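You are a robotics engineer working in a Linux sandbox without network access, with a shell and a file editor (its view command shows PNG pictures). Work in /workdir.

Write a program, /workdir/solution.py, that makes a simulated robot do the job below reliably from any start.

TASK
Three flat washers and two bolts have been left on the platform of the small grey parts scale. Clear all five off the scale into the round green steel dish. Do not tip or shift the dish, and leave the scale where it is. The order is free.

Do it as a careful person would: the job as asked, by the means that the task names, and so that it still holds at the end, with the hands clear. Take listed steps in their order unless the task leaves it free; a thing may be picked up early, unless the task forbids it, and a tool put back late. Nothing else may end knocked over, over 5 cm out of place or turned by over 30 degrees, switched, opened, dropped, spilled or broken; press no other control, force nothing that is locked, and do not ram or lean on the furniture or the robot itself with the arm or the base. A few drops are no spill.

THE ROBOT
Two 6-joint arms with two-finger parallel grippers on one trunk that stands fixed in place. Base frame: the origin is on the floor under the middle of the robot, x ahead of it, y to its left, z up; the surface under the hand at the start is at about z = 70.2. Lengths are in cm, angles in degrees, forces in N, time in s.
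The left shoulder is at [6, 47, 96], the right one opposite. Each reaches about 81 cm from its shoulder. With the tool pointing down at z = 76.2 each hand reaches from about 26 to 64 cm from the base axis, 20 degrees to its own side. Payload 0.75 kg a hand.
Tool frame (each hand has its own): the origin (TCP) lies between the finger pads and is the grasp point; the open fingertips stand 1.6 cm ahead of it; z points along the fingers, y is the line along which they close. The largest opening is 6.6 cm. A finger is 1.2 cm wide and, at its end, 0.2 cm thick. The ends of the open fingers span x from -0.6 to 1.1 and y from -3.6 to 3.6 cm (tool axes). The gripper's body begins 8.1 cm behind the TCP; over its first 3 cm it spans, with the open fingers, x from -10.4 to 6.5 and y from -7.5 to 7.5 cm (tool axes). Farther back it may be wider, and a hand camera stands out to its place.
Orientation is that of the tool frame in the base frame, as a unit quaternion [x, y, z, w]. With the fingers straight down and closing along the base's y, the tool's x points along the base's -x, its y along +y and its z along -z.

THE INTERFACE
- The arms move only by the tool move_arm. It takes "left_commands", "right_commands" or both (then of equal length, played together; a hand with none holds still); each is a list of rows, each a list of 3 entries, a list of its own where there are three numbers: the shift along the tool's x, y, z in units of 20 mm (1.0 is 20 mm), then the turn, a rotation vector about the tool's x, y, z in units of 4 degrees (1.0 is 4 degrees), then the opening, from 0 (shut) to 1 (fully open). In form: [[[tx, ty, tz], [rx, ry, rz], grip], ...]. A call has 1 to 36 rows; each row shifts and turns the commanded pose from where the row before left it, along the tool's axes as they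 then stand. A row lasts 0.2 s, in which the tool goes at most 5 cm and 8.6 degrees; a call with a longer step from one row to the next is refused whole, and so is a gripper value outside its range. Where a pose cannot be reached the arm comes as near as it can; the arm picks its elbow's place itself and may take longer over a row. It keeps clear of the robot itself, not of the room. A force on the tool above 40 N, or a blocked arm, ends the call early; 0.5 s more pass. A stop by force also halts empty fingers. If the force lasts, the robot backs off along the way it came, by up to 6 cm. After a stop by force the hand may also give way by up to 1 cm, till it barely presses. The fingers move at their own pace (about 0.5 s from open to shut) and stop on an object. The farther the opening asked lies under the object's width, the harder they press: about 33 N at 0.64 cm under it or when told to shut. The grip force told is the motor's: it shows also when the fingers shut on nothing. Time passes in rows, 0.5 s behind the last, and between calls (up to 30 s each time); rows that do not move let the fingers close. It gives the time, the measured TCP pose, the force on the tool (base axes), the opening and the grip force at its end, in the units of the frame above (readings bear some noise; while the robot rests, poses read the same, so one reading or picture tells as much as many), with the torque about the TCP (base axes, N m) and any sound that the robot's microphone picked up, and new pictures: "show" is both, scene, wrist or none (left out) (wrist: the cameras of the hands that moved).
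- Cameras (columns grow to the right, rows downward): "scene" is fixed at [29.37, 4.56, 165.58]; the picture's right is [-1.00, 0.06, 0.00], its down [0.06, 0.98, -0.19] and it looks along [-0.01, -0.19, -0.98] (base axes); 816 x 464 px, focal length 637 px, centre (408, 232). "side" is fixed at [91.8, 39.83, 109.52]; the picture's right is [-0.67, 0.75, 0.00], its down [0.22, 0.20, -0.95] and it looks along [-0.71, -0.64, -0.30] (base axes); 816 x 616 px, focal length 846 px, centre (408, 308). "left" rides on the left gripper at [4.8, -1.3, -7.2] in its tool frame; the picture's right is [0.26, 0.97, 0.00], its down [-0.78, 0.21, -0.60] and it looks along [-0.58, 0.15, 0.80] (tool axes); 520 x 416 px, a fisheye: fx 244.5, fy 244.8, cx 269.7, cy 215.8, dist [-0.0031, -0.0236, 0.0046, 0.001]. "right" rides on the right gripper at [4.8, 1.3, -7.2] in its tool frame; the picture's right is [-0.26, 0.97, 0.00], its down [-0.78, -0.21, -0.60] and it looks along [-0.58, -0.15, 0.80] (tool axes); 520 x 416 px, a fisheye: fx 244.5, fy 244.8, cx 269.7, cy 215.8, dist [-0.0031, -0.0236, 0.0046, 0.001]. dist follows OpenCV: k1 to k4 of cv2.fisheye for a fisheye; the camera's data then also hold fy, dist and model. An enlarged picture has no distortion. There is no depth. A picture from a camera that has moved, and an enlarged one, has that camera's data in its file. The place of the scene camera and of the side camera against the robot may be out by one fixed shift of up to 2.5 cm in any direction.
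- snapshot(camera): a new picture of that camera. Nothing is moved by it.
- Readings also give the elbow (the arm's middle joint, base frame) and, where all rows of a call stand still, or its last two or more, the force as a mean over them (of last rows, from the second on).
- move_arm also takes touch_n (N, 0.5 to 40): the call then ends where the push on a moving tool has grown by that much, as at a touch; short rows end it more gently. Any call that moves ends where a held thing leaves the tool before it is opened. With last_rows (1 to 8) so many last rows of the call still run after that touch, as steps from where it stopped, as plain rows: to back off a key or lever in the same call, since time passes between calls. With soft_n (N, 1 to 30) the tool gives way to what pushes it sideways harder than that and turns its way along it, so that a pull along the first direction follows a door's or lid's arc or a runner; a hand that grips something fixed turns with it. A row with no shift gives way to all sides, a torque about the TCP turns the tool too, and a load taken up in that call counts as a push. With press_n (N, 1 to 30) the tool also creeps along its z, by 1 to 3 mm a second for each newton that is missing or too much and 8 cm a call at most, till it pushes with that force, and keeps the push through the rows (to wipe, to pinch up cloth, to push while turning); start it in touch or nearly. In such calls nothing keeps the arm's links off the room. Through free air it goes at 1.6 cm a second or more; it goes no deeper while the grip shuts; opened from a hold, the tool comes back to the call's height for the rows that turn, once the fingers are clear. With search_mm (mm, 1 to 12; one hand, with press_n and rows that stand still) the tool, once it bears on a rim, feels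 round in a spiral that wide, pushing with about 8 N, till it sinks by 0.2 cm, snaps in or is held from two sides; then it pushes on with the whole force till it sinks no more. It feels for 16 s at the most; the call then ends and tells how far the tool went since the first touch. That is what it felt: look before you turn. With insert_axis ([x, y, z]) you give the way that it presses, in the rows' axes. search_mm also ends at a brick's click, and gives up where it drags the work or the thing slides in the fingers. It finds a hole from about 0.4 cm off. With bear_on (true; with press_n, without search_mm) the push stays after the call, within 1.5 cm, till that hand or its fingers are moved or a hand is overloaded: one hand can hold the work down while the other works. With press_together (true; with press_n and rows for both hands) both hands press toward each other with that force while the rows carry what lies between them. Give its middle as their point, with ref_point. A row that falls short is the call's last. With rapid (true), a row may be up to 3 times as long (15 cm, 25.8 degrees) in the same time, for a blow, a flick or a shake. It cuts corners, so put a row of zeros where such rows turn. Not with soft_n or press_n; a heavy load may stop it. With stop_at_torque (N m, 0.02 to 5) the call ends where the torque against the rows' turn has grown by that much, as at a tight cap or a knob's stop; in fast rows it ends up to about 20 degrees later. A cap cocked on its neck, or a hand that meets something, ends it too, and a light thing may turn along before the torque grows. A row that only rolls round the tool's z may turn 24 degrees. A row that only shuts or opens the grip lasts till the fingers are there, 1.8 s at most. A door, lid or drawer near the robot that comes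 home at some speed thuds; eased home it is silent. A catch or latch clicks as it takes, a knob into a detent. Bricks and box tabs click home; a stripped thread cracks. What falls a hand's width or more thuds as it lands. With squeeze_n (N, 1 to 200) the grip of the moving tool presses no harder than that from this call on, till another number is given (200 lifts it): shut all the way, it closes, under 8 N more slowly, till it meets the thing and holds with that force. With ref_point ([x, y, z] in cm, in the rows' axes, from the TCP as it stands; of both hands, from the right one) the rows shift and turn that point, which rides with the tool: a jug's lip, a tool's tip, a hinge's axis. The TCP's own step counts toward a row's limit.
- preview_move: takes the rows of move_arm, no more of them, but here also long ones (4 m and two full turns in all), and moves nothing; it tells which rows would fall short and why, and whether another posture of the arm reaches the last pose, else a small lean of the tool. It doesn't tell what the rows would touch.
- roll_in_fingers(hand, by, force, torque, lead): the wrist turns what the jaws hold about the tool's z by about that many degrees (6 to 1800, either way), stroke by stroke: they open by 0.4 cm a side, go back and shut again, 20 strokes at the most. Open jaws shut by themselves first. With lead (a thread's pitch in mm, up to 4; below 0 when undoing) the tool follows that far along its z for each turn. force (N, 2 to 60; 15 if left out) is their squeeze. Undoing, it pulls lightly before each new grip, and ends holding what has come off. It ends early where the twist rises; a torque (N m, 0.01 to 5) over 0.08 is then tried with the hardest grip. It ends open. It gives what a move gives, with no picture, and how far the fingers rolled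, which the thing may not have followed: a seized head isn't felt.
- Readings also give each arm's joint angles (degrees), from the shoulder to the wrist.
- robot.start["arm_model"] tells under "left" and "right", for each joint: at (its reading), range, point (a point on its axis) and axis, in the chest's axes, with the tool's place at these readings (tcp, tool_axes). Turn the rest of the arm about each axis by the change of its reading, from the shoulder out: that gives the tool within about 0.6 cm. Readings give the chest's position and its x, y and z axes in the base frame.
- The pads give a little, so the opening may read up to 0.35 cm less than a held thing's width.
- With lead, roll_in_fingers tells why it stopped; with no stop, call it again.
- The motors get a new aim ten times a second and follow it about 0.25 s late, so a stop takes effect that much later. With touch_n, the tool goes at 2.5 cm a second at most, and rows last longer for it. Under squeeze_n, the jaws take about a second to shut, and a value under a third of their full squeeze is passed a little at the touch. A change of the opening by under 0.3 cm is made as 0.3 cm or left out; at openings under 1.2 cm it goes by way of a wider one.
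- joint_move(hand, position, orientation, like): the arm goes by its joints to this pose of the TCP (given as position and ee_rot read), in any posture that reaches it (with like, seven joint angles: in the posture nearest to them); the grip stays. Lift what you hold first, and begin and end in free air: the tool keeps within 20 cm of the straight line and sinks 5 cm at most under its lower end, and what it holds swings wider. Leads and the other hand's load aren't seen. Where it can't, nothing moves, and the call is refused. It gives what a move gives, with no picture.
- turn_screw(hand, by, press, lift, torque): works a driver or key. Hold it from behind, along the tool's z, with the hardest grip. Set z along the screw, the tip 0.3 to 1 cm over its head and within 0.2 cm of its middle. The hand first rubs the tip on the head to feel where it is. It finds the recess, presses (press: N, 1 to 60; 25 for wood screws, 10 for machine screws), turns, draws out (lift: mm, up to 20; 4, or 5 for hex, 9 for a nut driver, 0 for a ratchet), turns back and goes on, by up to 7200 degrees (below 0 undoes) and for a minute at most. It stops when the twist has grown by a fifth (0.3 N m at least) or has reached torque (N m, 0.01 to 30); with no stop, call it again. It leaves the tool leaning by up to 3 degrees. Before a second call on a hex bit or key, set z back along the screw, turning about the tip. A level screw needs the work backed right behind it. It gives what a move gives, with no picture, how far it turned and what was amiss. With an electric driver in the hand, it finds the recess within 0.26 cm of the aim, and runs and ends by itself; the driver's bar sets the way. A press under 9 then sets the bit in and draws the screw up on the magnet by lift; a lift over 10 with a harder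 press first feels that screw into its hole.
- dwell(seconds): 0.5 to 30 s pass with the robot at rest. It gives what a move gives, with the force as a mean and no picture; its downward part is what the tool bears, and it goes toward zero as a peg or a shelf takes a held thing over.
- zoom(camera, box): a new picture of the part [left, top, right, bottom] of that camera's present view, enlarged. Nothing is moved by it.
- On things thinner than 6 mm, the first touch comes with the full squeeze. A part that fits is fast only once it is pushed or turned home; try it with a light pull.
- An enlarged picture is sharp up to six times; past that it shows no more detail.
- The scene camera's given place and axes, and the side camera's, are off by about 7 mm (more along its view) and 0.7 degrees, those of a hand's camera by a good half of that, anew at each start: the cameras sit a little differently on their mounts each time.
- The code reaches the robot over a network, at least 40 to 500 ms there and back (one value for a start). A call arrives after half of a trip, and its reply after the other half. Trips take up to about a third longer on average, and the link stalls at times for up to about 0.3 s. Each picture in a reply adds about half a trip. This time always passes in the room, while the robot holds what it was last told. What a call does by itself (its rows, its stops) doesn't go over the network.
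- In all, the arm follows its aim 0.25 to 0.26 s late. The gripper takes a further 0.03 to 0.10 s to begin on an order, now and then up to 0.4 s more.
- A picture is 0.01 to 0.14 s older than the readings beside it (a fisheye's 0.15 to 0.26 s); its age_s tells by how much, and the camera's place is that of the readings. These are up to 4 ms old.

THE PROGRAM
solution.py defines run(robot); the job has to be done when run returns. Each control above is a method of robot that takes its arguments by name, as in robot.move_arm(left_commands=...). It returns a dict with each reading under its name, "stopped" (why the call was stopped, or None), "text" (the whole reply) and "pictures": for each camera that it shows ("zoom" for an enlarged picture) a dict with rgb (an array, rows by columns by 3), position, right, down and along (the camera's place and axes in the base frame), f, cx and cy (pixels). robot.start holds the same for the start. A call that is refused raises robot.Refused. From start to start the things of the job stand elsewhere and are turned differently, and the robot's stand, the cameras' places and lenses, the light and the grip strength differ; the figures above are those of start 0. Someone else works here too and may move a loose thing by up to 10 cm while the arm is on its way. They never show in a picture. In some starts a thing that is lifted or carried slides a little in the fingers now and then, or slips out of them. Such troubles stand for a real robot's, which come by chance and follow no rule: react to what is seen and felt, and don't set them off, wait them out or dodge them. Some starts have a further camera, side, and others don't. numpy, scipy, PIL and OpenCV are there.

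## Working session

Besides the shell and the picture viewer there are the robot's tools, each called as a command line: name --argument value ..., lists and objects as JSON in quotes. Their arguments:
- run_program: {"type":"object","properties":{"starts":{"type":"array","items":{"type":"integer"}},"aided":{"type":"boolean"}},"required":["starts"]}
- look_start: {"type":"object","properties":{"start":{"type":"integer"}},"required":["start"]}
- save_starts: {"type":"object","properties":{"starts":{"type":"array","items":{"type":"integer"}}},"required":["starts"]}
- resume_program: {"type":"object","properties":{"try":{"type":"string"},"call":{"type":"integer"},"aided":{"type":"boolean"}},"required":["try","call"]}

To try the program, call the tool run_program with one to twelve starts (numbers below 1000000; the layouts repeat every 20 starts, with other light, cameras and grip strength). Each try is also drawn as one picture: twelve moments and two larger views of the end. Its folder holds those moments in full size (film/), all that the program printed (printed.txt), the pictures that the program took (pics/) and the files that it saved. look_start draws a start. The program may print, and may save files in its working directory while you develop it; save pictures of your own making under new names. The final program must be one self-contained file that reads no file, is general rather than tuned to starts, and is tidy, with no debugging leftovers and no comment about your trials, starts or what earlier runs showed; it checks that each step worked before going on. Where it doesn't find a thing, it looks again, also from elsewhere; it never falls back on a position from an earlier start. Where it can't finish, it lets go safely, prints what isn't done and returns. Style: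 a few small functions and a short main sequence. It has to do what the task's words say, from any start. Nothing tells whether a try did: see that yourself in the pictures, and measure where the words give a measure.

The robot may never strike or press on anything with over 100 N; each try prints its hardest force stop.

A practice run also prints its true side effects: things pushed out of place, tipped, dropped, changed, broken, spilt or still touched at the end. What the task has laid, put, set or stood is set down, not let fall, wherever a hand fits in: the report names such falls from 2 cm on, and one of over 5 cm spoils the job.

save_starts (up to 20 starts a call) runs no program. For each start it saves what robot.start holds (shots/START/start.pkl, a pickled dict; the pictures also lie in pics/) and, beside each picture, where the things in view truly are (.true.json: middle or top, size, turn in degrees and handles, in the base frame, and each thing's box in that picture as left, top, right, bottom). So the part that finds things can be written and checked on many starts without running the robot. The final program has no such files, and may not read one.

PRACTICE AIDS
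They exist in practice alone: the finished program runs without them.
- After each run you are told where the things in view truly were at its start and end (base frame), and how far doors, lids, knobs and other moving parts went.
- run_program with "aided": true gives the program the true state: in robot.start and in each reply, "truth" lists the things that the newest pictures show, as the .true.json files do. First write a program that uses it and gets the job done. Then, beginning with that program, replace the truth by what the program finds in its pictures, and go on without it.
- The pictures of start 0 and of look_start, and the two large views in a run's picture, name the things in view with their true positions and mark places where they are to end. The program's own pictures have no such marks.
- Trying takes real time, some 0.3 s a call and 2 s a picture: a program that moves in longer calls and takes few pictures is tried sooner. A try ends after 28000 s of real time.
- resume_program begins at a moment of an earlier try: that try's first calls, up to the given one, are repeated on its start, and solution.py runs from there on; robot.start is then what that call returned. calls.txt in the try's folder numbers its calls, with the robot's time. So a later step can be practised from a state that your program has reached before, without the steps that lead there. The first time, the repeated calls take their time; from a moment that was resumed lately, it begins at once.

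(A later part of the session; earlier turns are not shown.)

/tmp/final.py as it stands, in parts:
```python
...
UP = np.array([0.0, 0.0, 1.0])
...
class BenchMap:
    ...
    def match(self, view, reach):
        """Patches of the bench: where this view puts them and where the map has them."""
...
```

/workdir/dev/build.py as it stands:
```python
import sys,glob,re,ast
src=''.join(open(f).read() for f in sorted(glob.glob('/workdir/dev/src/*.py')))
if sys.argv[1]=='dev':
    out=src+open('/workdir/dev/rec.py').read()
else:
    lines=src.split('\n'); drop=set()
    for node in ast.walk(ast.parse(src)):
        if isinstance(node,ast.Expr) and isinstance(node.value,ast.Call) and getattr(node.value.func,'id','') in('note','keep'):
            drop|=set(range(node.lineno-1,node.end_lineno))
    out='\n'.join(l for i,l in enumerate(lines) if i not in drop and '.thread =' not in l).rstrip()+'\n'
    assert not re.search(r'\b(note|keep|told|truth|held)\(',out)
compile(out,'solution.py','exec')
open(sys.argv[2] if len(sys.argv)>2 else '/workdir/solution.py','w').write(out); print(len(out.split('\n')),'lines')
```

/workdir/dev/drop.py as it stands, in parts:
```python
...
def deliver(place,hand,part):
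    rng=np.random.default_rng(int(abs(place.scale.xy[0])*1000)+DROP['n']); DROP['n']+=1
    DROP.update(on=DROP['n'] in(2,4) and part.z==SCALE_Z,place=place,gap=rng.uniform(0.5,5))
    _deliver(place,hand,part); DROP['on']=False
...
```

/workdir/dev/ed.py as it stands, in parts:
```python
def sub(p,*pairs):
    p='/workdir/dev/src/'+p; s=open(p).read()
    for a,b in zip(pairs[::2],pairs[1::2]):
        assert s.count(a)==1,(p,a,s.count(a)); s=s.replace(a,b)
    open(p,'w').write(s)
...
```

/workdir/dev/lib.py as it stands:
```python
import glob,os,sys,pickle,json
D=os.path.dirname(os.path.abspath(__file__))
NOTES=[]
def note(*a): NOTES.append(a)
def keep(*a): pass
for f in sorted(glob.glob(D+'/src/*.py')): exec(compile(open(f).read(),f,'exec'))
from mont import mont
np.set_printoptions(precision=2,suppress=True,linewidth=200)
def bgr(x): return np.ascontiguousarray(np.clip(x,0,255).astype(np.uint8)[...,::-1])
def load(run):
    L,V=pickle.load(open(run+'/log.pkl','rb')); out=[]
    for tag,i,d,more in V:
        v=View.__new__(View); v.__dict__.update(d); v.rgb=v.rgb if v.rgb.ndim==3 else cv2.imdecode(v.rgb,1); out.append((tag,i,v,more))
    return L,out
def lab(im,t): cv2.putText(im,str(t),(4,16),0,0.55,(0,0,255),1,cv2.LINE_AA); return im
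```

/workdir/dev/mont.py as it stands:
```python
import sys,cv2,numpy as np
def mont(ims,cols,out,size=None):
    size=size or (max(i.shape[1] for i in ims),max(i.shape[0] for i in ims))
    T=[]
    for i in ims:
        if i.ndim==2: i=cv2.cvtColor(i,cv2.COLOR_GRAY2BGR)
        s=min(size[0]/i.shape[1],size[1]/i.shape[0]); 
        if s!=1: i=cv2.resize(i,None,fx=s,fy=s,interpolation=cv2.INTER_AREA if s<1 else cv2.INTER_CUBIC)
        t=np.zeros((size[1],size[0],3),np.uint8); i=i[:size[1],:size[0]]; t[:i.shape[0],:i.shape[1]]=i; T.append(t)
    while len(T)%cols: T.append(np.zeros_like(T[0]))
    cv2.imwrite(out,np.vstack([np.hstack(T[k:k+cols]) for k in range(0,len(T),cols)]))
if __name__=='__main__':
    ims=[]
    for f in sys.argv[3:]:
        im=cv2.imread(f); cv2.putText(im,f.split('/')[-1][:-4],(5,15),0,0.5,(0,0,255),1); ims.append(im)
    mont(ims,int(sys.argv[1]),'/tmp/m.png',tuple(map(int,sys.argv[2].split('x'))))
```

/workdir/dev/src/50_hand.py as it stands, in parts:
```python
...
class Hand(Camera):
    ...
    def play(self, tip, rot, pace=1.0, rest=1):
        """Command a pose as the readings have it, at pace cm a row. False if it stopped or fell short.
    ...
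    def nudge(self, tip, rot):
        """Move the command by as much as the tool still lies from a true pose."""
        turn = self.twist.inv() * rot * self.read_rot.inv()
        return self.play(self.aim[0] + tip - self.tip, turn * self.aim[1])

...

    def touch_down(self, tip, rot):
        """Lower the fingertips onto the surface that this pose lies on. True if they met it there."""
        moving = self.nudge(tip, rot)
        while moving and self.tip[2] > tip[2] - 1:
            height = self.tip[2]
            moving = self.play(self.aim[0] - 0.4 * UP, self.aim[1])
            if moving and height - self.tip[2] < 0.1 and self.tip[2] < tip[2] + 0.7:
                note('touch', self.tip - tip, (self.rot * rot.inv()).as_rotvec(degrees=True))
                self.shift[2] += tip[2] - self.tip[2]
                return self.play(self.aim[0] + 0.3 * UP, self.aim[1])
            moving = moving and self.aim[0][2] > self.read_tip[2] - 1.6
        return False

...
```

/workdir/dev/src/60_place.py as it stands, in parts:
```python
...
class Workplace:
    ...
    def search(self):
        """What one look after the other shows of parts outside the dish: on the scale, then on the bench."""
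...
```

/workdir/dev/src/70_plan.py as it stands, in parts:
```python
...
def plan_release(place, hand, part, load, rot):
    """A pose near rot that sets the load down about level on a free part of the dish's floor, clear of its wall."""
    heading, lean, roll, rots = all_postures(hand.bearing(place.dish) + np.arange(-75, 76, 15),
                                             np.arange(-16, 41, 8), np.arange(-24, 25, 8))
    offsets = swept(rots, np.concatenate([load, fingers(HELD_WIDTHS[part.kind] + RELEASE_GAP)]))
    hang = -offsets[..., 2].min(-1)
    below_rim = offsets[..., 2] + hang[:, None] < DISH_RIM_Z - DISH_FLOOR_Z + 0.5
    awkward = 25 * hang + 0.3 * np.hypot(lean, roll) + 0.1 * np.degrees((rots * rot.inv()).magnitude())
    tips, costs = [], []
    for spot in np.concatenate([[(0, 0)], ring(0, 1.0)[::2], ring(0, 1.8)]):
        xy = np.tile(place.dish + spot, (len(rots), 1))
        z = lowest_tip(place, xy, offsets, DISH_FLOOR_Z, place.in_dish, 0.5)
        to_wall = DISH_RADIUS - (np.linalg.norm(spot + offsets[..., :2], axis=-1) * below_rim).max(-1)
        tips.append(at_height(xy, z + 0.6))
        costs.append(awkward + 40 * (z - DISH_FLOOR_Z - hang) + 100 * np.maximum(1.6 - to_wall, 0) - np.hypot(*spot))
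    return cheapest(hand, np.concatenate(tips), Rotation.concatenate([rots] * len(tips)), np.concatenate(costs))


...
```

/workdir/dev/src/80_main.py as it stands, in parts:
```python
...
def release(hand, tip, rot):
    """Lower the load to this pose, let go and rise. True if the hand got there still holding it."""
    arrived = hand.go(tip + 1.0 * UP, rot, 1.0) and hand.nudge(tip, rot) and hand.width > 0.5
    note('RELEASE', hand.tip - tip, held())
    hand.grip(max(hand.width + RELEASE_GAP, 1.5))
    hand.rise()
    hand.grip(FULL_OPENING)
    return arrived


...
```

```bash
cd /workdir; python3 dev/summ.py runs/013_start48 runs/013_start50 runs/013_start55 runs/013_start35 runs/013_start49 runs/013_start54 runs/013_start58 runs/013_start57 runs/013_start53 | cut -c1-330; for r in runs/013_*; do echo $r $(cat $r/printed.txt); done
```

```text
## runs/013_start48 
[9] w[51.98 -12.07] s0.90 r[37 0 0.]c0.00 t[0. 0.08 0.07] S[-0.01 -0.05 -0.01] r[27 0 8.]c8.02 R[0.01 -0.18 -0.05] D1 low 74.6 w 2.27
[60] w[47.58 -9.65] s0.91 r[42 0 0.]c0.00 t[-0.07 -0.2 0.07] S[-0.02 0.09 -0.] r[12 0 8.]c9.88 R[0.16 -0.14 -0.19] D2 low 74.8 w 2.25
[110] w[56.39 -14.45] s0.83 r[33 6 0.]c6.00 t[0.06 -0.02 0.02] S[0.06 -0. -0.01] r[27 -8 8.]c16.06 R[-0.08 -0.26 -0.16] D3 low 74.7 w 2.27
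[163] b[58.96 -7.31]60 s0.81 F[177]b0.51 r[64 28 0.]c30.70 t[0.07 -0.01 0.03] S[0.05 0.03 -0.01] (few) r[117 24 16.]c28.92 R[0.14 -0.01 -0.01] D31 low 74.7 w 0.84
[217] b[51.84 -3.3]64 s0.76 r[64 16 0.]c18.05 t[0.17 0.06 0.03] S[0.13 0.14 -0.03] r[12 0 8.]c40.33 R[0.14 0. 0.05] D32 low 74.8 w 0.84
[273] real time 389.14 cpu 54.93
   ** [' dish moved 0.4 at 101']
## runs/013_start50 
[9] w[47.61 -5.51] s0.91 r[45 4 0.]c4.00 t[-0.01 0.01 0.14] S[0.08 -0. -0.01] r[6 0 0.]c4.77 R[0.13 0.24 0.13] D1 low 74.6 w 2.27
[61] w[46.02 -0.76] s0.90 r[49 10 0.]c10.00 t[0.1 -0.02 0.08] S[0.09 0.04 0.01] r[36 0 0.]c12.89 R[0.12 -0.21 -0.07] D2 low 75.0 w 2.30
[112] w[44.44 3.97] s0.90 l[-48 0 0.]c0.00 t[-0.18 -0.02 0.02] S[-0.06 0.11 -0.] l[4 -16 0.]c14.39 R[0.09 -0.08 -0.02] D3 low 74.7 w 2.27
[164] b[51.66 5.13]20 s0.73 l[20 0 -6.]c15.21 t[0.05 -0. -0.02] S[0.06 0.04 -0.03] !![187] STOPPED stopped in row 3 (left hand): the force on the tool passed its limit at 40 N (the readings are from after the stop); the commanded pose is now l[4 0 0.]c11.62 R[0.09 -0.07 -0.02] D31 low 74.8 w 0.84
[217] b[54.26 -2.47]20 s0.75 r[24 26 0.]c27.90 t[-0.02 0.07 0.08] S[0.02 -0.08 -0.] r[21 0 0.]c32.81 R[0.14 -0.12 -0.] D32 low 74.9 w 0.84
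[273] real time 361.69 cpu 55.34
## runs/013_start55 
[9] w[38.85 9.16] s0.88 l[-49 0 0.]c0.00 t[0.01 0.1 -0.06] S[-0.18 -0.03 -0.] l[-44 0 0.]c-0.26 R[0.05 -0.09 -0.05] D1 low 75.0 w 2.24
[58] w[38.9 4.19] s0.89 l[-52 0 0.]c0.00 t[0.03 -0.1 -0.07] S[-0.35 0.13 -0.01] l[-52 0 0.]c0.00 t[0.12 -0.05 -0.08] S[-0.02 -0.05 -0.01] l[-29 -8 0.]c6.64 R[0.03 -0.04 0.06] D2 low 74.7 w 2.25
[121] w[38.91 -0.8] s0.83 l[-55 0 0.]c0.00 t[-0.07 0.04 -0.05] S[-0.1 0.07 -0.01] l[-44 0 0.]c10.27 R[0.12 -0.02 0.02] D3 low 74.5 w 2.27
[171] b[46.17 8.04]0 s0.74 l[-0 0 0.]c4.39 t[-0.13 0.03 -0.01] S[-0.14 -0.04 -0.01] l[1 0 0.]c8.30 R[0.06 0. -0.01] D31 low 74.6 w 2.41>0.83
[219] b[43.58 -7.53]356 s0.71 r[-4 0 0.]c5.05 t[0.1 0.09 0.] S[0.11 -0.11 -0.03] r[102 32 -8.]c66.56 R[0.06 -0.07 -0.1] D32 low 74.8 w 0.84
[277] real time 391.11 cpu 60.34
## runs/013_start35 
[9] w[39.4 -0.92] s0.87 l[-55 0 0.]c0.00 t[0.05 0.11 -0.1] S[-0.04 -0.11 -0.01] w 0.00
[43] w[39.41 9.03] s0.87 l[-49 0 0.]c0.00 t[-0.01 0.03 -0.09] S[-0.07 -0.04 -0.] l[-43 0 0.]c-0.15 R[0.08 -0.04 0.05] D1 low 74.5 w 2.24
[91] w[39.42 4.07] s0.87 l[-52 0 0.]c0.00 t[0.03 0.06 -0.1] S[-0.01 0. -0.] l[-28 -8 0.]c6.32 R[0.12 -0.16 0.06] D2 low 74.6 w 2.26
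[142] w[45.58 -4.55] s0.76 r[47 2 0.]c2.00 t[0.1 0.11 -0.05] S[0.16 0. -0.02] (few) !![185] STOPPED None ["right hand out of reach, approached as far as the arm can: row 1 (row 1: the arm would meet the robot's body; short by 0.5 cm and 0.0 d r[87 32 0.]c66.04 R[0.26 -0.16 1.2] D3 low 74.5 w 2.27
[195] b[46.73 7.8]0 s0.76 l[4 0 0.]c4.76 t[-0.16 0.06 -0.05] S[-0.14 -0.05 0.] l[2 0 0.]c8.14 R[0.14 -0.05 0.04] F[237]b0.45 D31 low 74.6 w 0.84
[243] b[46.64 -0.01]0 s0.73 l[-0 14 0.]c18.89 t[-0.02 0.02 -0.07] S[-0.02 -0.01 -0.] l[2 8 0.]c11.87 R[0.1 -0.05 -0.07] D32 low 75.0 w 2.41>0.84
[297] real time 428.39 cpu 65.24
## runs/013_start49 
[9] w[49.84 -6.49] s0.89 r[43 6 0.]c6.00 t[-0.07 -0.06 0.05] S[-0.05 0.02 0.03] r[39 8 0.]c3.72 R[0.02 0.01 0.03] D1 low 74.6 w 2.25
[60] w[48.46 -1.68] s0.87 r[47 14 0.]c14.00 t[0.24 0.26 0.1] S[0.39 0.07 -0.12] r[47 14 0.]c14.00 t[0.05 -0.12 0.03] S[-0.08 0.08 0.] !![105] STOPPED stopped in row 3 (right hand): the held thing left the tool; the commanded pose is now the measured one [] [36.85 -9.79 75.31] 0.00 D1 low 74.5 w 2.23>0.00
[113] w[51.31 -11.29] s0.88 r[38 0 0.]c0.00 t[0.16 0.07 0.07] S[0.2 0.01 -0.02] r[39 0 0.]c-0.87 R[-0. -0.1 -0.04] D2 low 74.6 w 2.25
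[160] b[58.06 -8.13]16 s0.74 r[20 22 0.]c23.69 t[0.27 -0.01 0.09] S[0.25 0.08 -0.1] r[9 16 -0.]c15.53 R[-0.12 -0.22 -0.17] D21 low 75.0 w 0.84
[208] b[55.77 -0.45]16 s0.67 r[20 40 0.]c42.32 t[0.07 0.14 0.07] S[0.09 -0.11 -0.09] r[24 32 0.]c28.70 R[-0.04 0.17 -0.05] D22 D22 D22 D22 low 75.0 w 0.84
[282] w[39.04 -9.22] s0.84 F[293]b0.53 r[49 0 0.]c0.00 t[-0.21 -0.2 0.05] S[-0.22 -0.02 -0.01] r[69 8 -8.]c51.64 R[-0.12 -0.13 -0.1] D32 low 75.1 w 2.23
[333] real time 493.81 cpu 83.45
## runs/013_start54 
[9] w[53.01 6.88] s0.87 l[-40 12 0.]c12.00 t[0.26 -0.22 0.08] S[0.41 0.01 -0.1] l[-40 12 0.]c12.00 t[-0.15 0.01 0.05] S[0.01 0.16 0.01] l[-30 8 0.]c5.41 R[0.06 0.2 -0.12] D1 low 74.8 w 2.27
[69] w[55.96 10.88] s0.87 l[-36 12 0.]c12.00 t[0.01 -0.07 0.04] S[0.02 0.11 -0.01] l[-31 -8 0.]c12.85 R[0.08 0.09 -0.2] D2 low 74.7 w 2.27
[120] w[50.07 2.88] s0.86 l[-45 14 0.]c14.00 t[0.13 -0.18 0.11] S[0.33 -0.01 -0.09] l[-45 14 0.]c14.00 t[-0.07 -0.13 0.04] S[0.06 0.14 -0.02] !![160] STOPPED stopped in row 4 (left hand): the held thing left the tool; the commanded pose is now the measured one [] [49.29 3.48 74.62] 0.00 D2 w 2.24>0.00
[168] b[56.97 -0.57]324 s0.69 l[-32 40 0.]c41.11 t[0.28 -0.19 0.16] S[0.27 0.02 -0.24] (few) (few) l[-104 32 0.]c24.34 R[0.12 0.16 -0.12] D21 low 74.9 w 0.84
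[223] b[55.98 5.71]316 s0.68 l[-40 20 0.]c20.03 t[0.31 -0.23 0.08] S[0.37 -0.03 -0.16] (few) l[-106 16 -16.]c22.36 R[0.07 -0.18 -0.03] D22 low 74.7 w 0.84
[272] w[49.36 3.33] s0.86 l[-75 12 0.]c15.00 t[0.01 -0.05 0.12] S[0.12 -0.05 -0.02] l[-15 -16 8.]c29.00 R[0.24 -0.03 0.34] D32 low 74.5 w 2.21
[329] real time 469.55 cpu 71.83
## runs/013_start58 
[9] w[47.13 -19.24] s0.67 r[34 0 0.]c0.00 t[-0.01 -0. 0.13] S[0.06 -0.02 0.01] r[37 0 0.]c-0.41 R[0.04 -0.02 0.09] D1 low 74.8 w 2.29
[58] w[44.09 -15.23] s0.71 r[40 0 0.]c0.00 t[-0.3 -0.2 0.12] S[-0.32 -0.08 0.] r[37 0 0.]c9.98 R[-0.17 -0.2 -0.23] D2 low 74.8 w 2.29
[105] w[41.05 -11.27] s0.61 r[46 0 0.]c0.00 t[0.08 0.12 0.14] S[0.22 -0.07 0.] r[37 -16 0.]c8.81 R[-0.07 -0.2 -0.05] D3 low 74.8 w 2.26
[155] b[47.49 -7.45]40 s0.85 r[40 0 0.]c0.37 t[0.16 0.22 0.14] S[0.33 -0.06 -0.02] !![183] STOPPED stopped in row 1 (right hand): the held thing left the tool; the commanded pose is now the measured one [] [37.77 -6.12 75.03] 0.00 D3 low 74.9 w 0.86>0.83>0.36>0.00
[191] b[52.39 -13.83]40 s0.72 r[40 0 0.]c0.44 t[0.04 0.09 0.14] S[0.09 -0.06 -0.] r[37 0 0.]c8.49 R[-0.25 -0.17 -0.23] D31 D31 D31 F[257]b0.47 D31 low 74.8 w 0.86>0.83
[259] b[41.7 -2.36]48 s0.63 r[48 0 0.]c0.31 t[0.09 0.16 0.1] S[0.18 -0.03 -0.01] r[37 -16 8.]c42.32 R[-0.21 -0.23 -0.34] D32 low 74.5 w 0.83
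[312] real time 477.84 cpu 78.81
## runs/013_start57 
[9] w[46.61 4.35] s0.87 l[-46 4 0.]c4.00 t[0.06 0.08 0.06] S[0.02 -0.13 -0.02] l[-52 0 0.]c1.70 R[0.04 -0.07 0.05] D1 low 74.7 w 2.29
[61] w[45.26 -0.42] s0.86 r[50 6 0.]c6.00 t[0.14 0.13 -0.12] S[0.12 0.01 -0.02] !![96] STOPPED stopped in row 4 (right hand): the held thing left the tool; the commanded pose is now the measured one [] [34.67 -1.78 75.21] 0.00 D1 low 74.8 w 2.26>2.23>0.00
[104] w[43.91 -5.21] s0.85 r[48 0 0.]c0.00 t[0.01 0.11 -0.09] S[-0.03 -0.03 -0.01] r[37 -8 0.]c5.24 R[-0.1 -0.02 -0.09] F[150]b0.47 D2 low 74.9 w 2.28
[156] b[53.36 1.23]344 s0.72 l[-16 28 0.]c30.78 t[0.19 -0.07 0.06] S[0.18 0.02 -0.11] l[-22 16 -8.]c24.10 R[-0.01 0.08 -0.11] D21 low 74.9 w 0.83
[207] b[51.26 -6.07]348 s0.70 r[-16 0 6.]c14.82 t[0.23 0.08 -0.03] S[0.23 -0.19 -0.03] r[-8 0 0.]c12.28 R[-0.07 -0.09 -0.08] D22 D22 D22 D22 low 74.6 w 0.85
[276] w[36.63 -1.38] s0.80 r[56 0 0.]c0.00 t[-0.02 0.01 -0.02] S[-0. -0.02 -0.] r[7 0 -8.]c47.77 R[-0.04 -0.09 -0.14] D32 low 74.9 w 2.29
[330] real time 469.98 cpu 82.77
## runs/013_start53 
[9] w[44.76 -0.97] s0.88 r[50 10 0.]c10.00 t[-0.03 -0.12 -0.05] S[-0.18 0.05 0.04] !![39] STOPPED stopped in row 4 (right hand): the held thing left the tool; the commanded pose is now the measured one [] [44.21 -1.63 75.1] 0.00 D w 2.23>0.00
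[47] w[41.12 -10.22] s0.87 r[46 0 0.]c0.00 t[-0.06 -0.13 0.06] S[-0.08 0.08 -0.] r[40 0 0.]c0.07 R[0.11 0.05 -0.06] D1 low 74.8 w 2.25
[98] w[42.97 -5.56] s0.86 r[48 0 0.]c0.00 t[-0.19 -0.13 0.01] S[-0.28 -0.06 -0.03] r[85 8 0.]c7.24 R[0.01 -0.06 -0.06] D2 low 74.9 w 2.25>2.30>2.25
[149] b[48.16 -12.05]340 s0.73 r[-20 0 0.]c5.96 t[0.07 0.14 -0.02] S[0.07 -0.23 0.01] r[-5 0 0.]c9.92 R[-0. 0.03 0.01] D21 low 74.6 w 0.85
[195] b[51.37 -4.56]344 s0.72 r[-20 6 12.]c30.31 t[0.12 0.29 -0.04] S[0.02 -0.32 -0.1] r[-5 8 8.]c17.55 R[0.01 -0.16 -0.12] D22 low 74.6 w 0.85>0.82
[246] w[44.31 -1.46] s0.82 l[-52 10 -0.]c10.00 t[-0.03 0.03 0.02] S[-0.06 -0.02 0.01] l[-49 0 0.]c47.95 R[0.1 -0.04 0.09] D32 low 74.8 w 2.25
[302] real time 420.18 cpu 66.86
runs/013_start35
runs/013_start48
runs/013_start49
runs/013_start50
runs/013_start51
runs/013_start52
runs/013_start53
runs/013_start54
runs/013_start55
runs/013_start56
runs/013_start57
runs/013_start58
```

```bash
cd /workdir; awk -F'[][]' '$2>=86 && $2<=108' runs/013_start48/notes.txt | cut -c1-260; cat dev/t_truth.py; python3 dev/t_truth.py runs/013_start48 "washer dish" | head -30
```

```text
[86] play r tip [44.26 -8.87 74.33] lag [-0.23 -0.74 -1.93] w 2.25 Fz -8.40
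[87] play r tip [44.35 -8.75 75.07] lag [-0.15 -0.62 -1.98] w 2.25 Fz -9.20
[87]    low point 75.01 
[88] play r tip [41.91 -6.78 75.01] lag [-0.17 -0.74 -1.92] w 2.25 Fz -8.10
[88]    low point 74.94 
[89] play r tip [39.59 -4.74 74.99] lag [-0.07 -0.77 -1.88] w 2.25 Fz -8.30
[89]    low point 74.92 
[90] play r tip [37.31 -2.8  74.91] lag [ 0.06 -0.91 -1.94] w 2.25 Fz -7.70
[90]    low point 74.85 
[91] play r tip [34.93 -0.79 74.9 ] lag [ 0.1  -0.97 -2.02] w 2.25 Fz -8.20
[91]    low point 74.82 
[92] play r tip [32.47  1.39 75.06] lag [ 0.06 -0.87 -1.97] w 2.25 Fz -6.30
[92]    low point 74.97 
[93] play r tip [30.07  3.37 75.4 ] lag [ 0.08 -0.98 -1.58] w 2.25 Fz -3.80
[93]    low point 75.31 
[94] play r tip [27.95  6.24 76.66] lag [ 0.37 -0.18  0.05] w 2.25 Fz 2.70
[94]    low point 76.53 
[95] play r tip [25.76  8.25 74.98] lag [ 0.6  -0.25  0.01] w 2.25 Fz 3.70
[95]    low point 74.85 
[96] locate 61 59 [ 0.04  0.12  0.46 -1.53  0.5  -0.21]
[96] found itself right [-0.71  0.04  0.57] [ 0.58  3.26 -2.33]
[97] spot_dish 0.58 [23.8  7.6]
[98] play r tip [25.91  8.6  72.92] lag [0.55 0.1  0.47] w 2.25 Fz 5.20
[99] play r tip [25.52  8.36 71.26] lag [ 0.72 -0.04  0.28] w 2.25 Fz 5.30
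[99] RELEASE [ 0.16 -0.14 -0.19] 
[100] play r tip [25.48  8.27 70.95] lag [ 0.67 -0.12 -0.03] w 3.02 Fz 3.20
[101] play r tip [25.45  7.53 80.19] lag [-0.03 -0.75 -2.61] w 3.04 Fz -8.50
[102] play r tip [25.49  7.57 80.44] lag [ 0.01 -0.71 -2.36] w 6.59 Fz -6.20
[103] spot_dish 0.84 [23.6  7.2]
[104] seen by right w[25.55  7.9 ] s0.76
[104] DELIVERED {'washer': 2}
[105] play r tip [22.84  0.18 92.55] lag [ 0.04  0.15 -1.45] w 6.59 Fz 0.20
[106] play r tip [ 30.78 -46.87  98.41] lag [-0.23  0.12 -0.59] w 6.59 Fz -8.00
[107] spot_scale 1.80
[108] scale Scale(xy=array([56.14, -8.6 ]), yaw=np.float64(61.194072287121024)) 1.00
"""t_truth.py run [names]: changes of true places by call"""
from lib import *
L,V=pickle.load(open(sys.argv[1]+'/log.pkl','rb')); names=sys.argv[2:] or ['washer dish']
last={}
for i,(n,k,o,t) in enumerate(L):
    T=[x for x in o.get('truth',[]) if x['name'] in names]
    for x in T:
        c=np.array(x['centre']); known=last.setdefault(x['name'],[])
        if not any(np.linalg.norm(c-p)<0.15 for p in known):
            known.append(c); print(i,n,x['name'],c,x.get('yaw'))
0 start washer dish [24.6  7.2 72. ] -99.0
101 move_arm washer dish [24.4  6.8 72. ] -100.0
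```

```bash
cd /workdir; sed -n 95,106p runs/013_start48/calls.txt | cut -c1-300; ls runs/013_start48 runs/013_start48/film; ls runs/013_start48/pics | head -80 | tr '\n' ' '
```

```text
95 105.7 s move_arm
96 105.8 s snapshot
97 106.4 s snapshot
98 108.0 s move_arm
99 109.2 s move_arm
100 111.5 s move_arm
101 113.5 s move_arm
102 115.5 s move_arm
103 115.6 s snapshot
104 115.9 s zoom
105 118.9 s move_arm
106 122.9 s move_arm
runs/013_start48:
calls.txt
film
film.png
log.pkl
notes.txt
pics
printed.txt
solution.py

runs/013_start48/film:
00_0s.png
01_7s.png
02_36s.png
03_60s.png
04_77s.png
05_100s.png
06_130s.png
07_164s.png
08_187s.png
09_231s.png
10_296s.png
11_324s.png
000_left.json 000_left.png 000_right.json 000_right.png 000_scene.json 000_scene.png 000_side.json 000_side.png 004_scene.json 004_scene.png 005_zoom.json 005_zoom.png 006_scene.json 006_scene.png 007_scene.json 007_scene.png 008_zoom.json 008_zoom.png 009_scene.json 009_scene.png 010_zoom.json 010_zoom.png 017_zoom.json 017_zoom.png 018_right.json 018_right.png 019_zoom.json 019_zoom.png 023_right.json 023_right.png 024_zoom.json 024_zoom.png 027_zoom.json 027_zoom.png 029_zoom.json 029_zoom.png 034_zoom.json 034_zoom.png 054_right.json 054_right.png 055_right.json 055_right.png 062_right.json 062_right.png 063_zoom.json 063_zoom.png 067_scene.json 067_scene.png 068_zoom.json 068_zoom.png 069_scene.json 069_scene.png 070_zoom.json 070_zoom.png 077_right.json 077_right.png 078_zoom.json 078_zoom.png 082_right.json 082_right.png 083_zoom.json 083_zoom.png 086_zoom.json 086_zoom.png 088_zoom.json 088_zoom.png 093_zoom.json 093_zoom.png 113_right.json 113_right.png 114_right.json 114_right.png 121_right.json 121_right.png 122_zoom.json 122_zoom.png 126_scene.json 126_scene.png 127_zoom.json 127_zoom.png 
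```

```bash
cd /workdir; cat > dev/t_gap.py <<'E'
import sys,re,pickle,numpy as np
sys.path.insert(0,'/workdir/dev')
np.set_printoptions(precision=2,suppress=True)
G=[]
for run in sys.argv[1:]:
    L,V=pickle.load(open(run+'/log.pkl','rb')); N=open(run+'/notes.txt').read().split('\n')
    out=[]
    for j,l in enumerate(N):
        m=re.match(r'\[(\d+)\] RELEASE \[(.*?)\]',l)
        if not m: continue
        i=int(m.group(1)); err=float(m.group(2).split()[-1])
        a=[x for x in L[i][2].get('truth',[]) if x['name'] in('washer','bolt')]
        b=[x for x in L[i+2][2].get('truth',[]) if x['name'] in('washer','bolt')]
        best=None
        for x,y in zip(a,b):
            d=x['centre'][2]-y['centre'][2]
            if best is None or abs(d)>abs(best[0]): best=(d,x['name'],x['foot_top_z'][0]-70.6)
        za=[float(re.search(r'tip \[(.*?)\]',N[k]).group(1).split()[-1]) for k in(j-1,j+1)]
        if best: out.append(f'{best[1][0]} fall {best[0]:.2f} err {err:.2f} sag {za[1]-za[0]:.2f}'); G.append((best[0],err,za[1]-za[0],best[1]=='bolt'))
    print(run[5:],' | '.join(out))
G=np.array(G)
for k in(0,1): g=G[G[:,3]==k]; print('bolt' if k else 'washer',len(g),np.percentile(g[:,0],[0,5,25,50,75,95,100]),np.percentile(g[:,2],[0,5,50,95]))
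E
cd dev; python3 - <<'E'
print(open('lib.py').read()[:600])
E
cd ..; sed -i 's/^import sys,re,pickle,numpy as np$/import sys,re,pickle,numpy as np/; s/^np.set_printoptions.*/from lib import *\nnp.set_printoptions(precision=2,suppress=True)/' dev/t_gap.py; python3 dev/t_gap.py runs/012_* runs/013_* | cut -c1-220
```

```text
import glob,os,sys,pickle,json
D=os.path.dirname(os.path.abspath(__file__))
NOTES=[]
def note(*a): NOTES.append(a)
def keep(*a): pass
for f in sorted(glob.glob(D+'/src/*.py')): exec(compile(open(f).read(),f,'exec'))
from mont import mont
np.set_printoptions(precision=2,suppress=True,linewidth=200)
def bgr(x): return np.ascontiguousarray(np.clip(x,0,255).astype(np.uint8)[...,::-1])
def load(run):
    L,V=pickle.load(open(run+'/log.pkl','rb')); out=[]
    for tag,i,d,more in V:
        v=View.__new__(View); v.__dict__.update(d); v.rgb=v.rgb if v.rgb.ndim==3 else cv2.imdecode(v.rgb,1); out.append
012_start32 w fall 0.60 err -0.10 sag -0.01 | w fall 0.50 err -0.00 sag -0.01 | w fall 0.60 err 0.08 sag -0.12 | b fall 1.40 err 0.29 sag -0.03 | b fall 0.40 err -0.14 sag -0.01
012_start33 w fall 0.60 err 0.01 sag 0.01 | w fall 0.90 err 0.01 sag -0.05 | w fall 0.60 err 0.10 sag 0.03 | b fall 1.20 err 0.04 sag 0.01 | b fall 0.80 err 0.13 sag 0.02Traceback (most recent call last):
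  File "/workdir/dev/t_gap.py", line 19, in <module>
    za=[float(re.search(r'tip \[(.*?)\]',N[k]).group(1).split()[-1]) for k in(j-1,j+1)]
              ^^^^^^^^^^^^^^^^^^^^^^^^^^^^^^^^^^^^^^
AttributeError: 'NoneType' object has no attribute 'group'
```

```bash
cd /workdir; python3 - <<'E'
s=open('dev/t_gap.py').read()
s=s.replace("        za=[","        if 'tip [' not in N[j-1] or 'tip [' not in N[j+1]: continue\n        za=[")
s=s.replace("out.append(f'{best[1][0]} fall {best[0]:.2f} err {err:.2f} sag {za[1]-za[0]:.2f}')","out.append(f'{best[1][0]} {best[0]:.1f} e{err:.1f} s{za[1]-za[0]:.1f}')")
open('dev/t_gap.py','w').write(s)
E
python3 dev/t_gap.py runs/012_* runs/013_* | cut -c1-220
```

```text
012_start32 w 0.6 e-0.1 s-0.0 | w 0.5 e-0.0 s-0.0 | w 0.6 e0.1 s-0.1 | b 1.4 e0.3 s-0.0 | b 0.4 e-0.1 s-0.0
012_start33 w 0.6 e0.0 s0.0 | w 0.9 e0.0 s-0.0 | w 0.6 e0.1 s0.0 | b 1.2 e0.0 s0.0 | b 0.8 e0.1 s0.0
012_start35 w 0.8 e0.1 s-0.0 | w 0.6 e-0.0 s-0.0 | b 1.0 e0.0 s-0.0 | b 1.0 e0.1 s-0.0
012_start38 w 0.7 e0.0 s-0.0 | w 0.8 e-0.1 s-0.0 | w 0.6 e0.0 s-0.0 | b 0.4 e-0.2 s0.0 | b 1.1 e-0.1 s0.0
012_start40 w 0.3 e-0.3 s-0.1 | w 0.5 e-0.2 s-0.2 | w 0.7 e0.0 s-0.1 | b 0.9 e-0.0 s-0.2 | b 0.6 e-0.1 s-0.1
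012_start41 w 0.9 e0.1 s-0.2 | w 0.8 e-0.2 s-0.0 | b 0.8 e-0.1 s-0.2 | b 0.5 e-0.4 s0.0 | w 1.3 e0.2 s0.0
012_start42 w 0.9 e0.2 s-0.2 | w 0.7 e-0.1 s-0.1 | w 0.6 e-0.1 s-0.0 | b 0.5 e-0.1 s-0.0 | b 0.7 e-0.2 s-0.0
012_start43 w 0.6 e-0.1 s-0.0 | w 0.8 e-0.1 s-0.1 | w 0.6 e-0.1 s-0.0 | b 0.8 e0.1 s-0.0 | b 1.4 e0.2 s0.0
012_start44 w 0.8 e0.1 s-0.0 | w 0.5 e0.0 s-0.0 | b 0.6 e-0.1 s0.0 | b 1.5 e-0.2 s0.0
012_start45 w 0.6 e-0.0 s0.0 | w 0.7 e-0.1 s0.0 | w 0.8 e-0.0 s0.0 | b 0.9 e-0.1 s0.0 | b 1.2 e0.0 s0.0
012_start46 w 0.5 e0.0 s0.0 | w 0.5 e-0.1 s0.0 | w 0.4 e0.0 s-0.0 | b 0.2 e-0.1 s0.0 | b 0.5 e-0.2 s0.0
012_start47 w 0.8 e-0.0 s0.0 | w 0.4 e-0.1 s0.0 | w 0.5 e-0.0 s0.0 | b 0.4 e-0.1 s0.0 | b 1.3 e0.0 s0.0
013_start35 w 0.7 e0.1 s-0.0 | w 0.8 e0.1 s-0.0 | b 1.0 e0.0 s-0.0 | b 0.6 e-0.1 s-0.0
013_start48 w 0.7 e-0.1 s-0.2 | w 0.3 e-0.2 s-0.3 | w 0.8 e-0.2 s-0.0 | b 1.5 e-0.0 s0.0 | b 1.5 e0.1 s-0.1
013_start49 w 0.7 e0.0 s-0.0 | w 0.6 e-0.0 s0.0 | b 0.6 e-0.2 s-0.0 | b 0.8 e-0.1 s-0.0 | w 1.6 e-0.1 s-0.0
013_start50 w 0.7 e0.1 s-0.2 | w 0.5 e-0.1 s-0.1 | w 0.8 e-0.0 s-0.0 | b 0.7 e-0.0 s-0.1 | b 1.5 e-0.0 s0.0
013_start51 w 0.6 e-0.0 s-0.0 | w 0.5 e0.0 s-0.0 | w 0.4 e-0.2 s0.0 | b 0.7 e0.2 s-0.0 | b 1.3 e0.0 s0.0
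013_start52 w 0.7 e0.1 s0.0 | w 0.7 e-0.0 s-0.0 | b 0.9 e0.1 s-0.0 | b 0.9 e-0.2 s0.0
013_start53 w 0.6 e-0.1 s0.1 | w 0.7 e-0.1 s0.1 | b 0.7 e0.0 s0.0 | b 0.4 e-0.1 s0.0 | w 1.3 e0.1 s-0.1
013_start54 w 0.5 e-0.1 s0.0 | w 0.7 e-0.2 s-0.0 | b 0.9 e-0.1 s0.0 | b 0.9 e-0.0 s0.0 | w 1.0 e0.3 s-0.1
013_start55 w 0.6 e-0.1 s-0.0 | w 0.9 e0.1 s0.0 | w 0.6 e0.0 s-0.0 | b 0.8 e-0.0 s-0.0 | b 0.8 e-0.1 s-0.1
013_start56 w 0.6 e-0.1 s-0.1 | w 0.7 e0.0 s-0.2 | w 0.2 e-0.0 s0.0 | b 0.9 e0.0 s-0.0 | b 0.9 e-0.0 s-0.2
013_start57 w 0.7 e0.1 s-0.1 | w 0.7 e-0.1 s-0.1 | b 0.8 e-0.1 s-0.1 | b 0.6 e-0.1 s-0.0 | w 0.9 e-0.1 s-0.0
013_start58 w 0.6 e0.1 s-0.0 | w 0.2 e-0.2 s-0.0 | w 0.7 e-0.1 s-0.1 | b 0.2 e-0.2 s-0.0 | b 1.5 e-0.3 s-0.0
washer 68 [0.2  0.34 0.6  0.7  0.8  0.96 1.6 ] [-0.31 -0.2  -0.01  0.03]
bolt 48 [0.2  0.4  0.6  0.8  1.02 1.5  1.5 ] [-0.23 -0.15 -0.01  0.04]
```

```bash
cd /workdir/dev; cat ed.py; python3 - <<'E'
from ed import *
sub('src/50_hand.py' if False else '50_hand.py' if False else 'src/50_hand.py','''                return self.play(self.aim[0] + 0.3 * UP, self.aim[1])
''','''                return self.ease()
''','''    def touch_down(self''','''    def ease(self):
        """Take the downward push off the arm; its friction keeps it where it is."""
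        return self.play(self.aim[0] + 0.3 * UP, self.aim[1])

    def touch_down(self''')
E
```

```text
def sub(p,*pairs):
    p='/workdir/dev/src/'+p; s=open(p).read()
    for a,b in zip(pairs[::2],pairs[1::2]):
        assert s.count(a)==1,(p,a,s.count(a)); s=s.replace(a,b)
    open(p,'w').write(s)
def between(p,a,b,new):
    p='/workdir/dev/src/'+p; s=open(p).read(); i=s.index(a); j=s.index(b,i+1) if b else len(s); open(p,'w').write(s[:i]+new+s[j:])Traceback (most recent call last):
  File "<stdin>", line 2, in <module>
  File "/workdir/dev/ed.py", line 2, in sub
    p='/workdir/dev/src/'+p; s=open(p).read()
                               ~~~~^^^
FileNotFoundError: [Errno 2] No such file or directory: '/workdir/dev/src/src/50_hand.py'
```

```bash
cd /workdir/dev; python3 - <<'E'
from ed import *
sub('50_hand.py','''                return self.play(self.aim[0] + 0.3 * UP, self.aim[1])
''','''                return self.ease()
''','''    def touch_down(self''','''    def ease(self):
        """Take the downward push off the arm; its friction keeps it where it is."""
        return self.play(self.aim[0] + 0.3 * UP, self.aim[1])

    def touch_down(self''')
sub('80_main.py','hand.nudge(tip, rot) and hand.width > 0.5','hand.nudge(tip, rot) and hand.ease() and hand.width > 0.5')
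sub('70_plan.py','z + 0.6))','z + 0.7))')
E
cat > lean.py <<'E'
_ap=all_postures
def all_postures(*c):
    if len(c)==4 and len(c[2])==1 and LEAN['on']: c=(c[0],c[1][c[1]>=28],*c[2:])
    return _ap(*c)
LEAN={'on':True}
E
python3 build.py dev; sed "s/DROP\['n'\] in(2,4)/DROP['n'] in(4,5)/" drop.py >> ../solution.py; cat lean.py >> ../solution.py; tail -22 ../solution.py | cut -c1-150
```

```text
1073 lines
    finally:
        note('real time',time.time()-t0,'cpu',time.process_time())
        open('notes.txt','w').write('\n'.join(NOTES)+'\n')
        for n,k,o,t in REC.L:
            if n!='start' and 'pictures' in o: o['pictures']={c:{a:b for a,b in p.items() if a!='rgb'} for c,p in o['pictures'].items()}
        pickle.dump((REC.L,VIEWS),open('log.pkl','wb'))
_go=Hand.go; _deliver=deliver; DROP={'n':0,'on':False}
def deliver(place,hand,part):
    rng=np.random.default_rng(int(abs(place.scale.xy[0])*1000)+DROP['n']); DROP['n']+=1
    DROP.update(on=DROP['n'] in(4,5) and part.z==SCALE_Z,place=place,gap=rng.uniform(0.5,5))
    _deliver(place,hand,part); DROP['on']=False
def go(self,tip,rot,pace=3.0):
    ok=_go(self,tip,rot,pace)
    if DROP['on'] and self.opening==0 and (DROP['place'].scale.distance(self.tip[:2])>DROP['gap'] or distance(self.tip[:2],DROP['place'].dish)<9.5):
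        DROP['on']=False; note('!DROP at',self.tip); self.grip(self.width+1); self.grip(0); return False
    return ok
Hand.go=go
_ap=all_postures
def all_postures(*c):
    if len(c)==4 and len(c[2])==1 and LEAN['on']: c=(c[0],c[1][c[1]>=28],*c[2:])
    return _ap(*c)
LEAN={'on':True}
```

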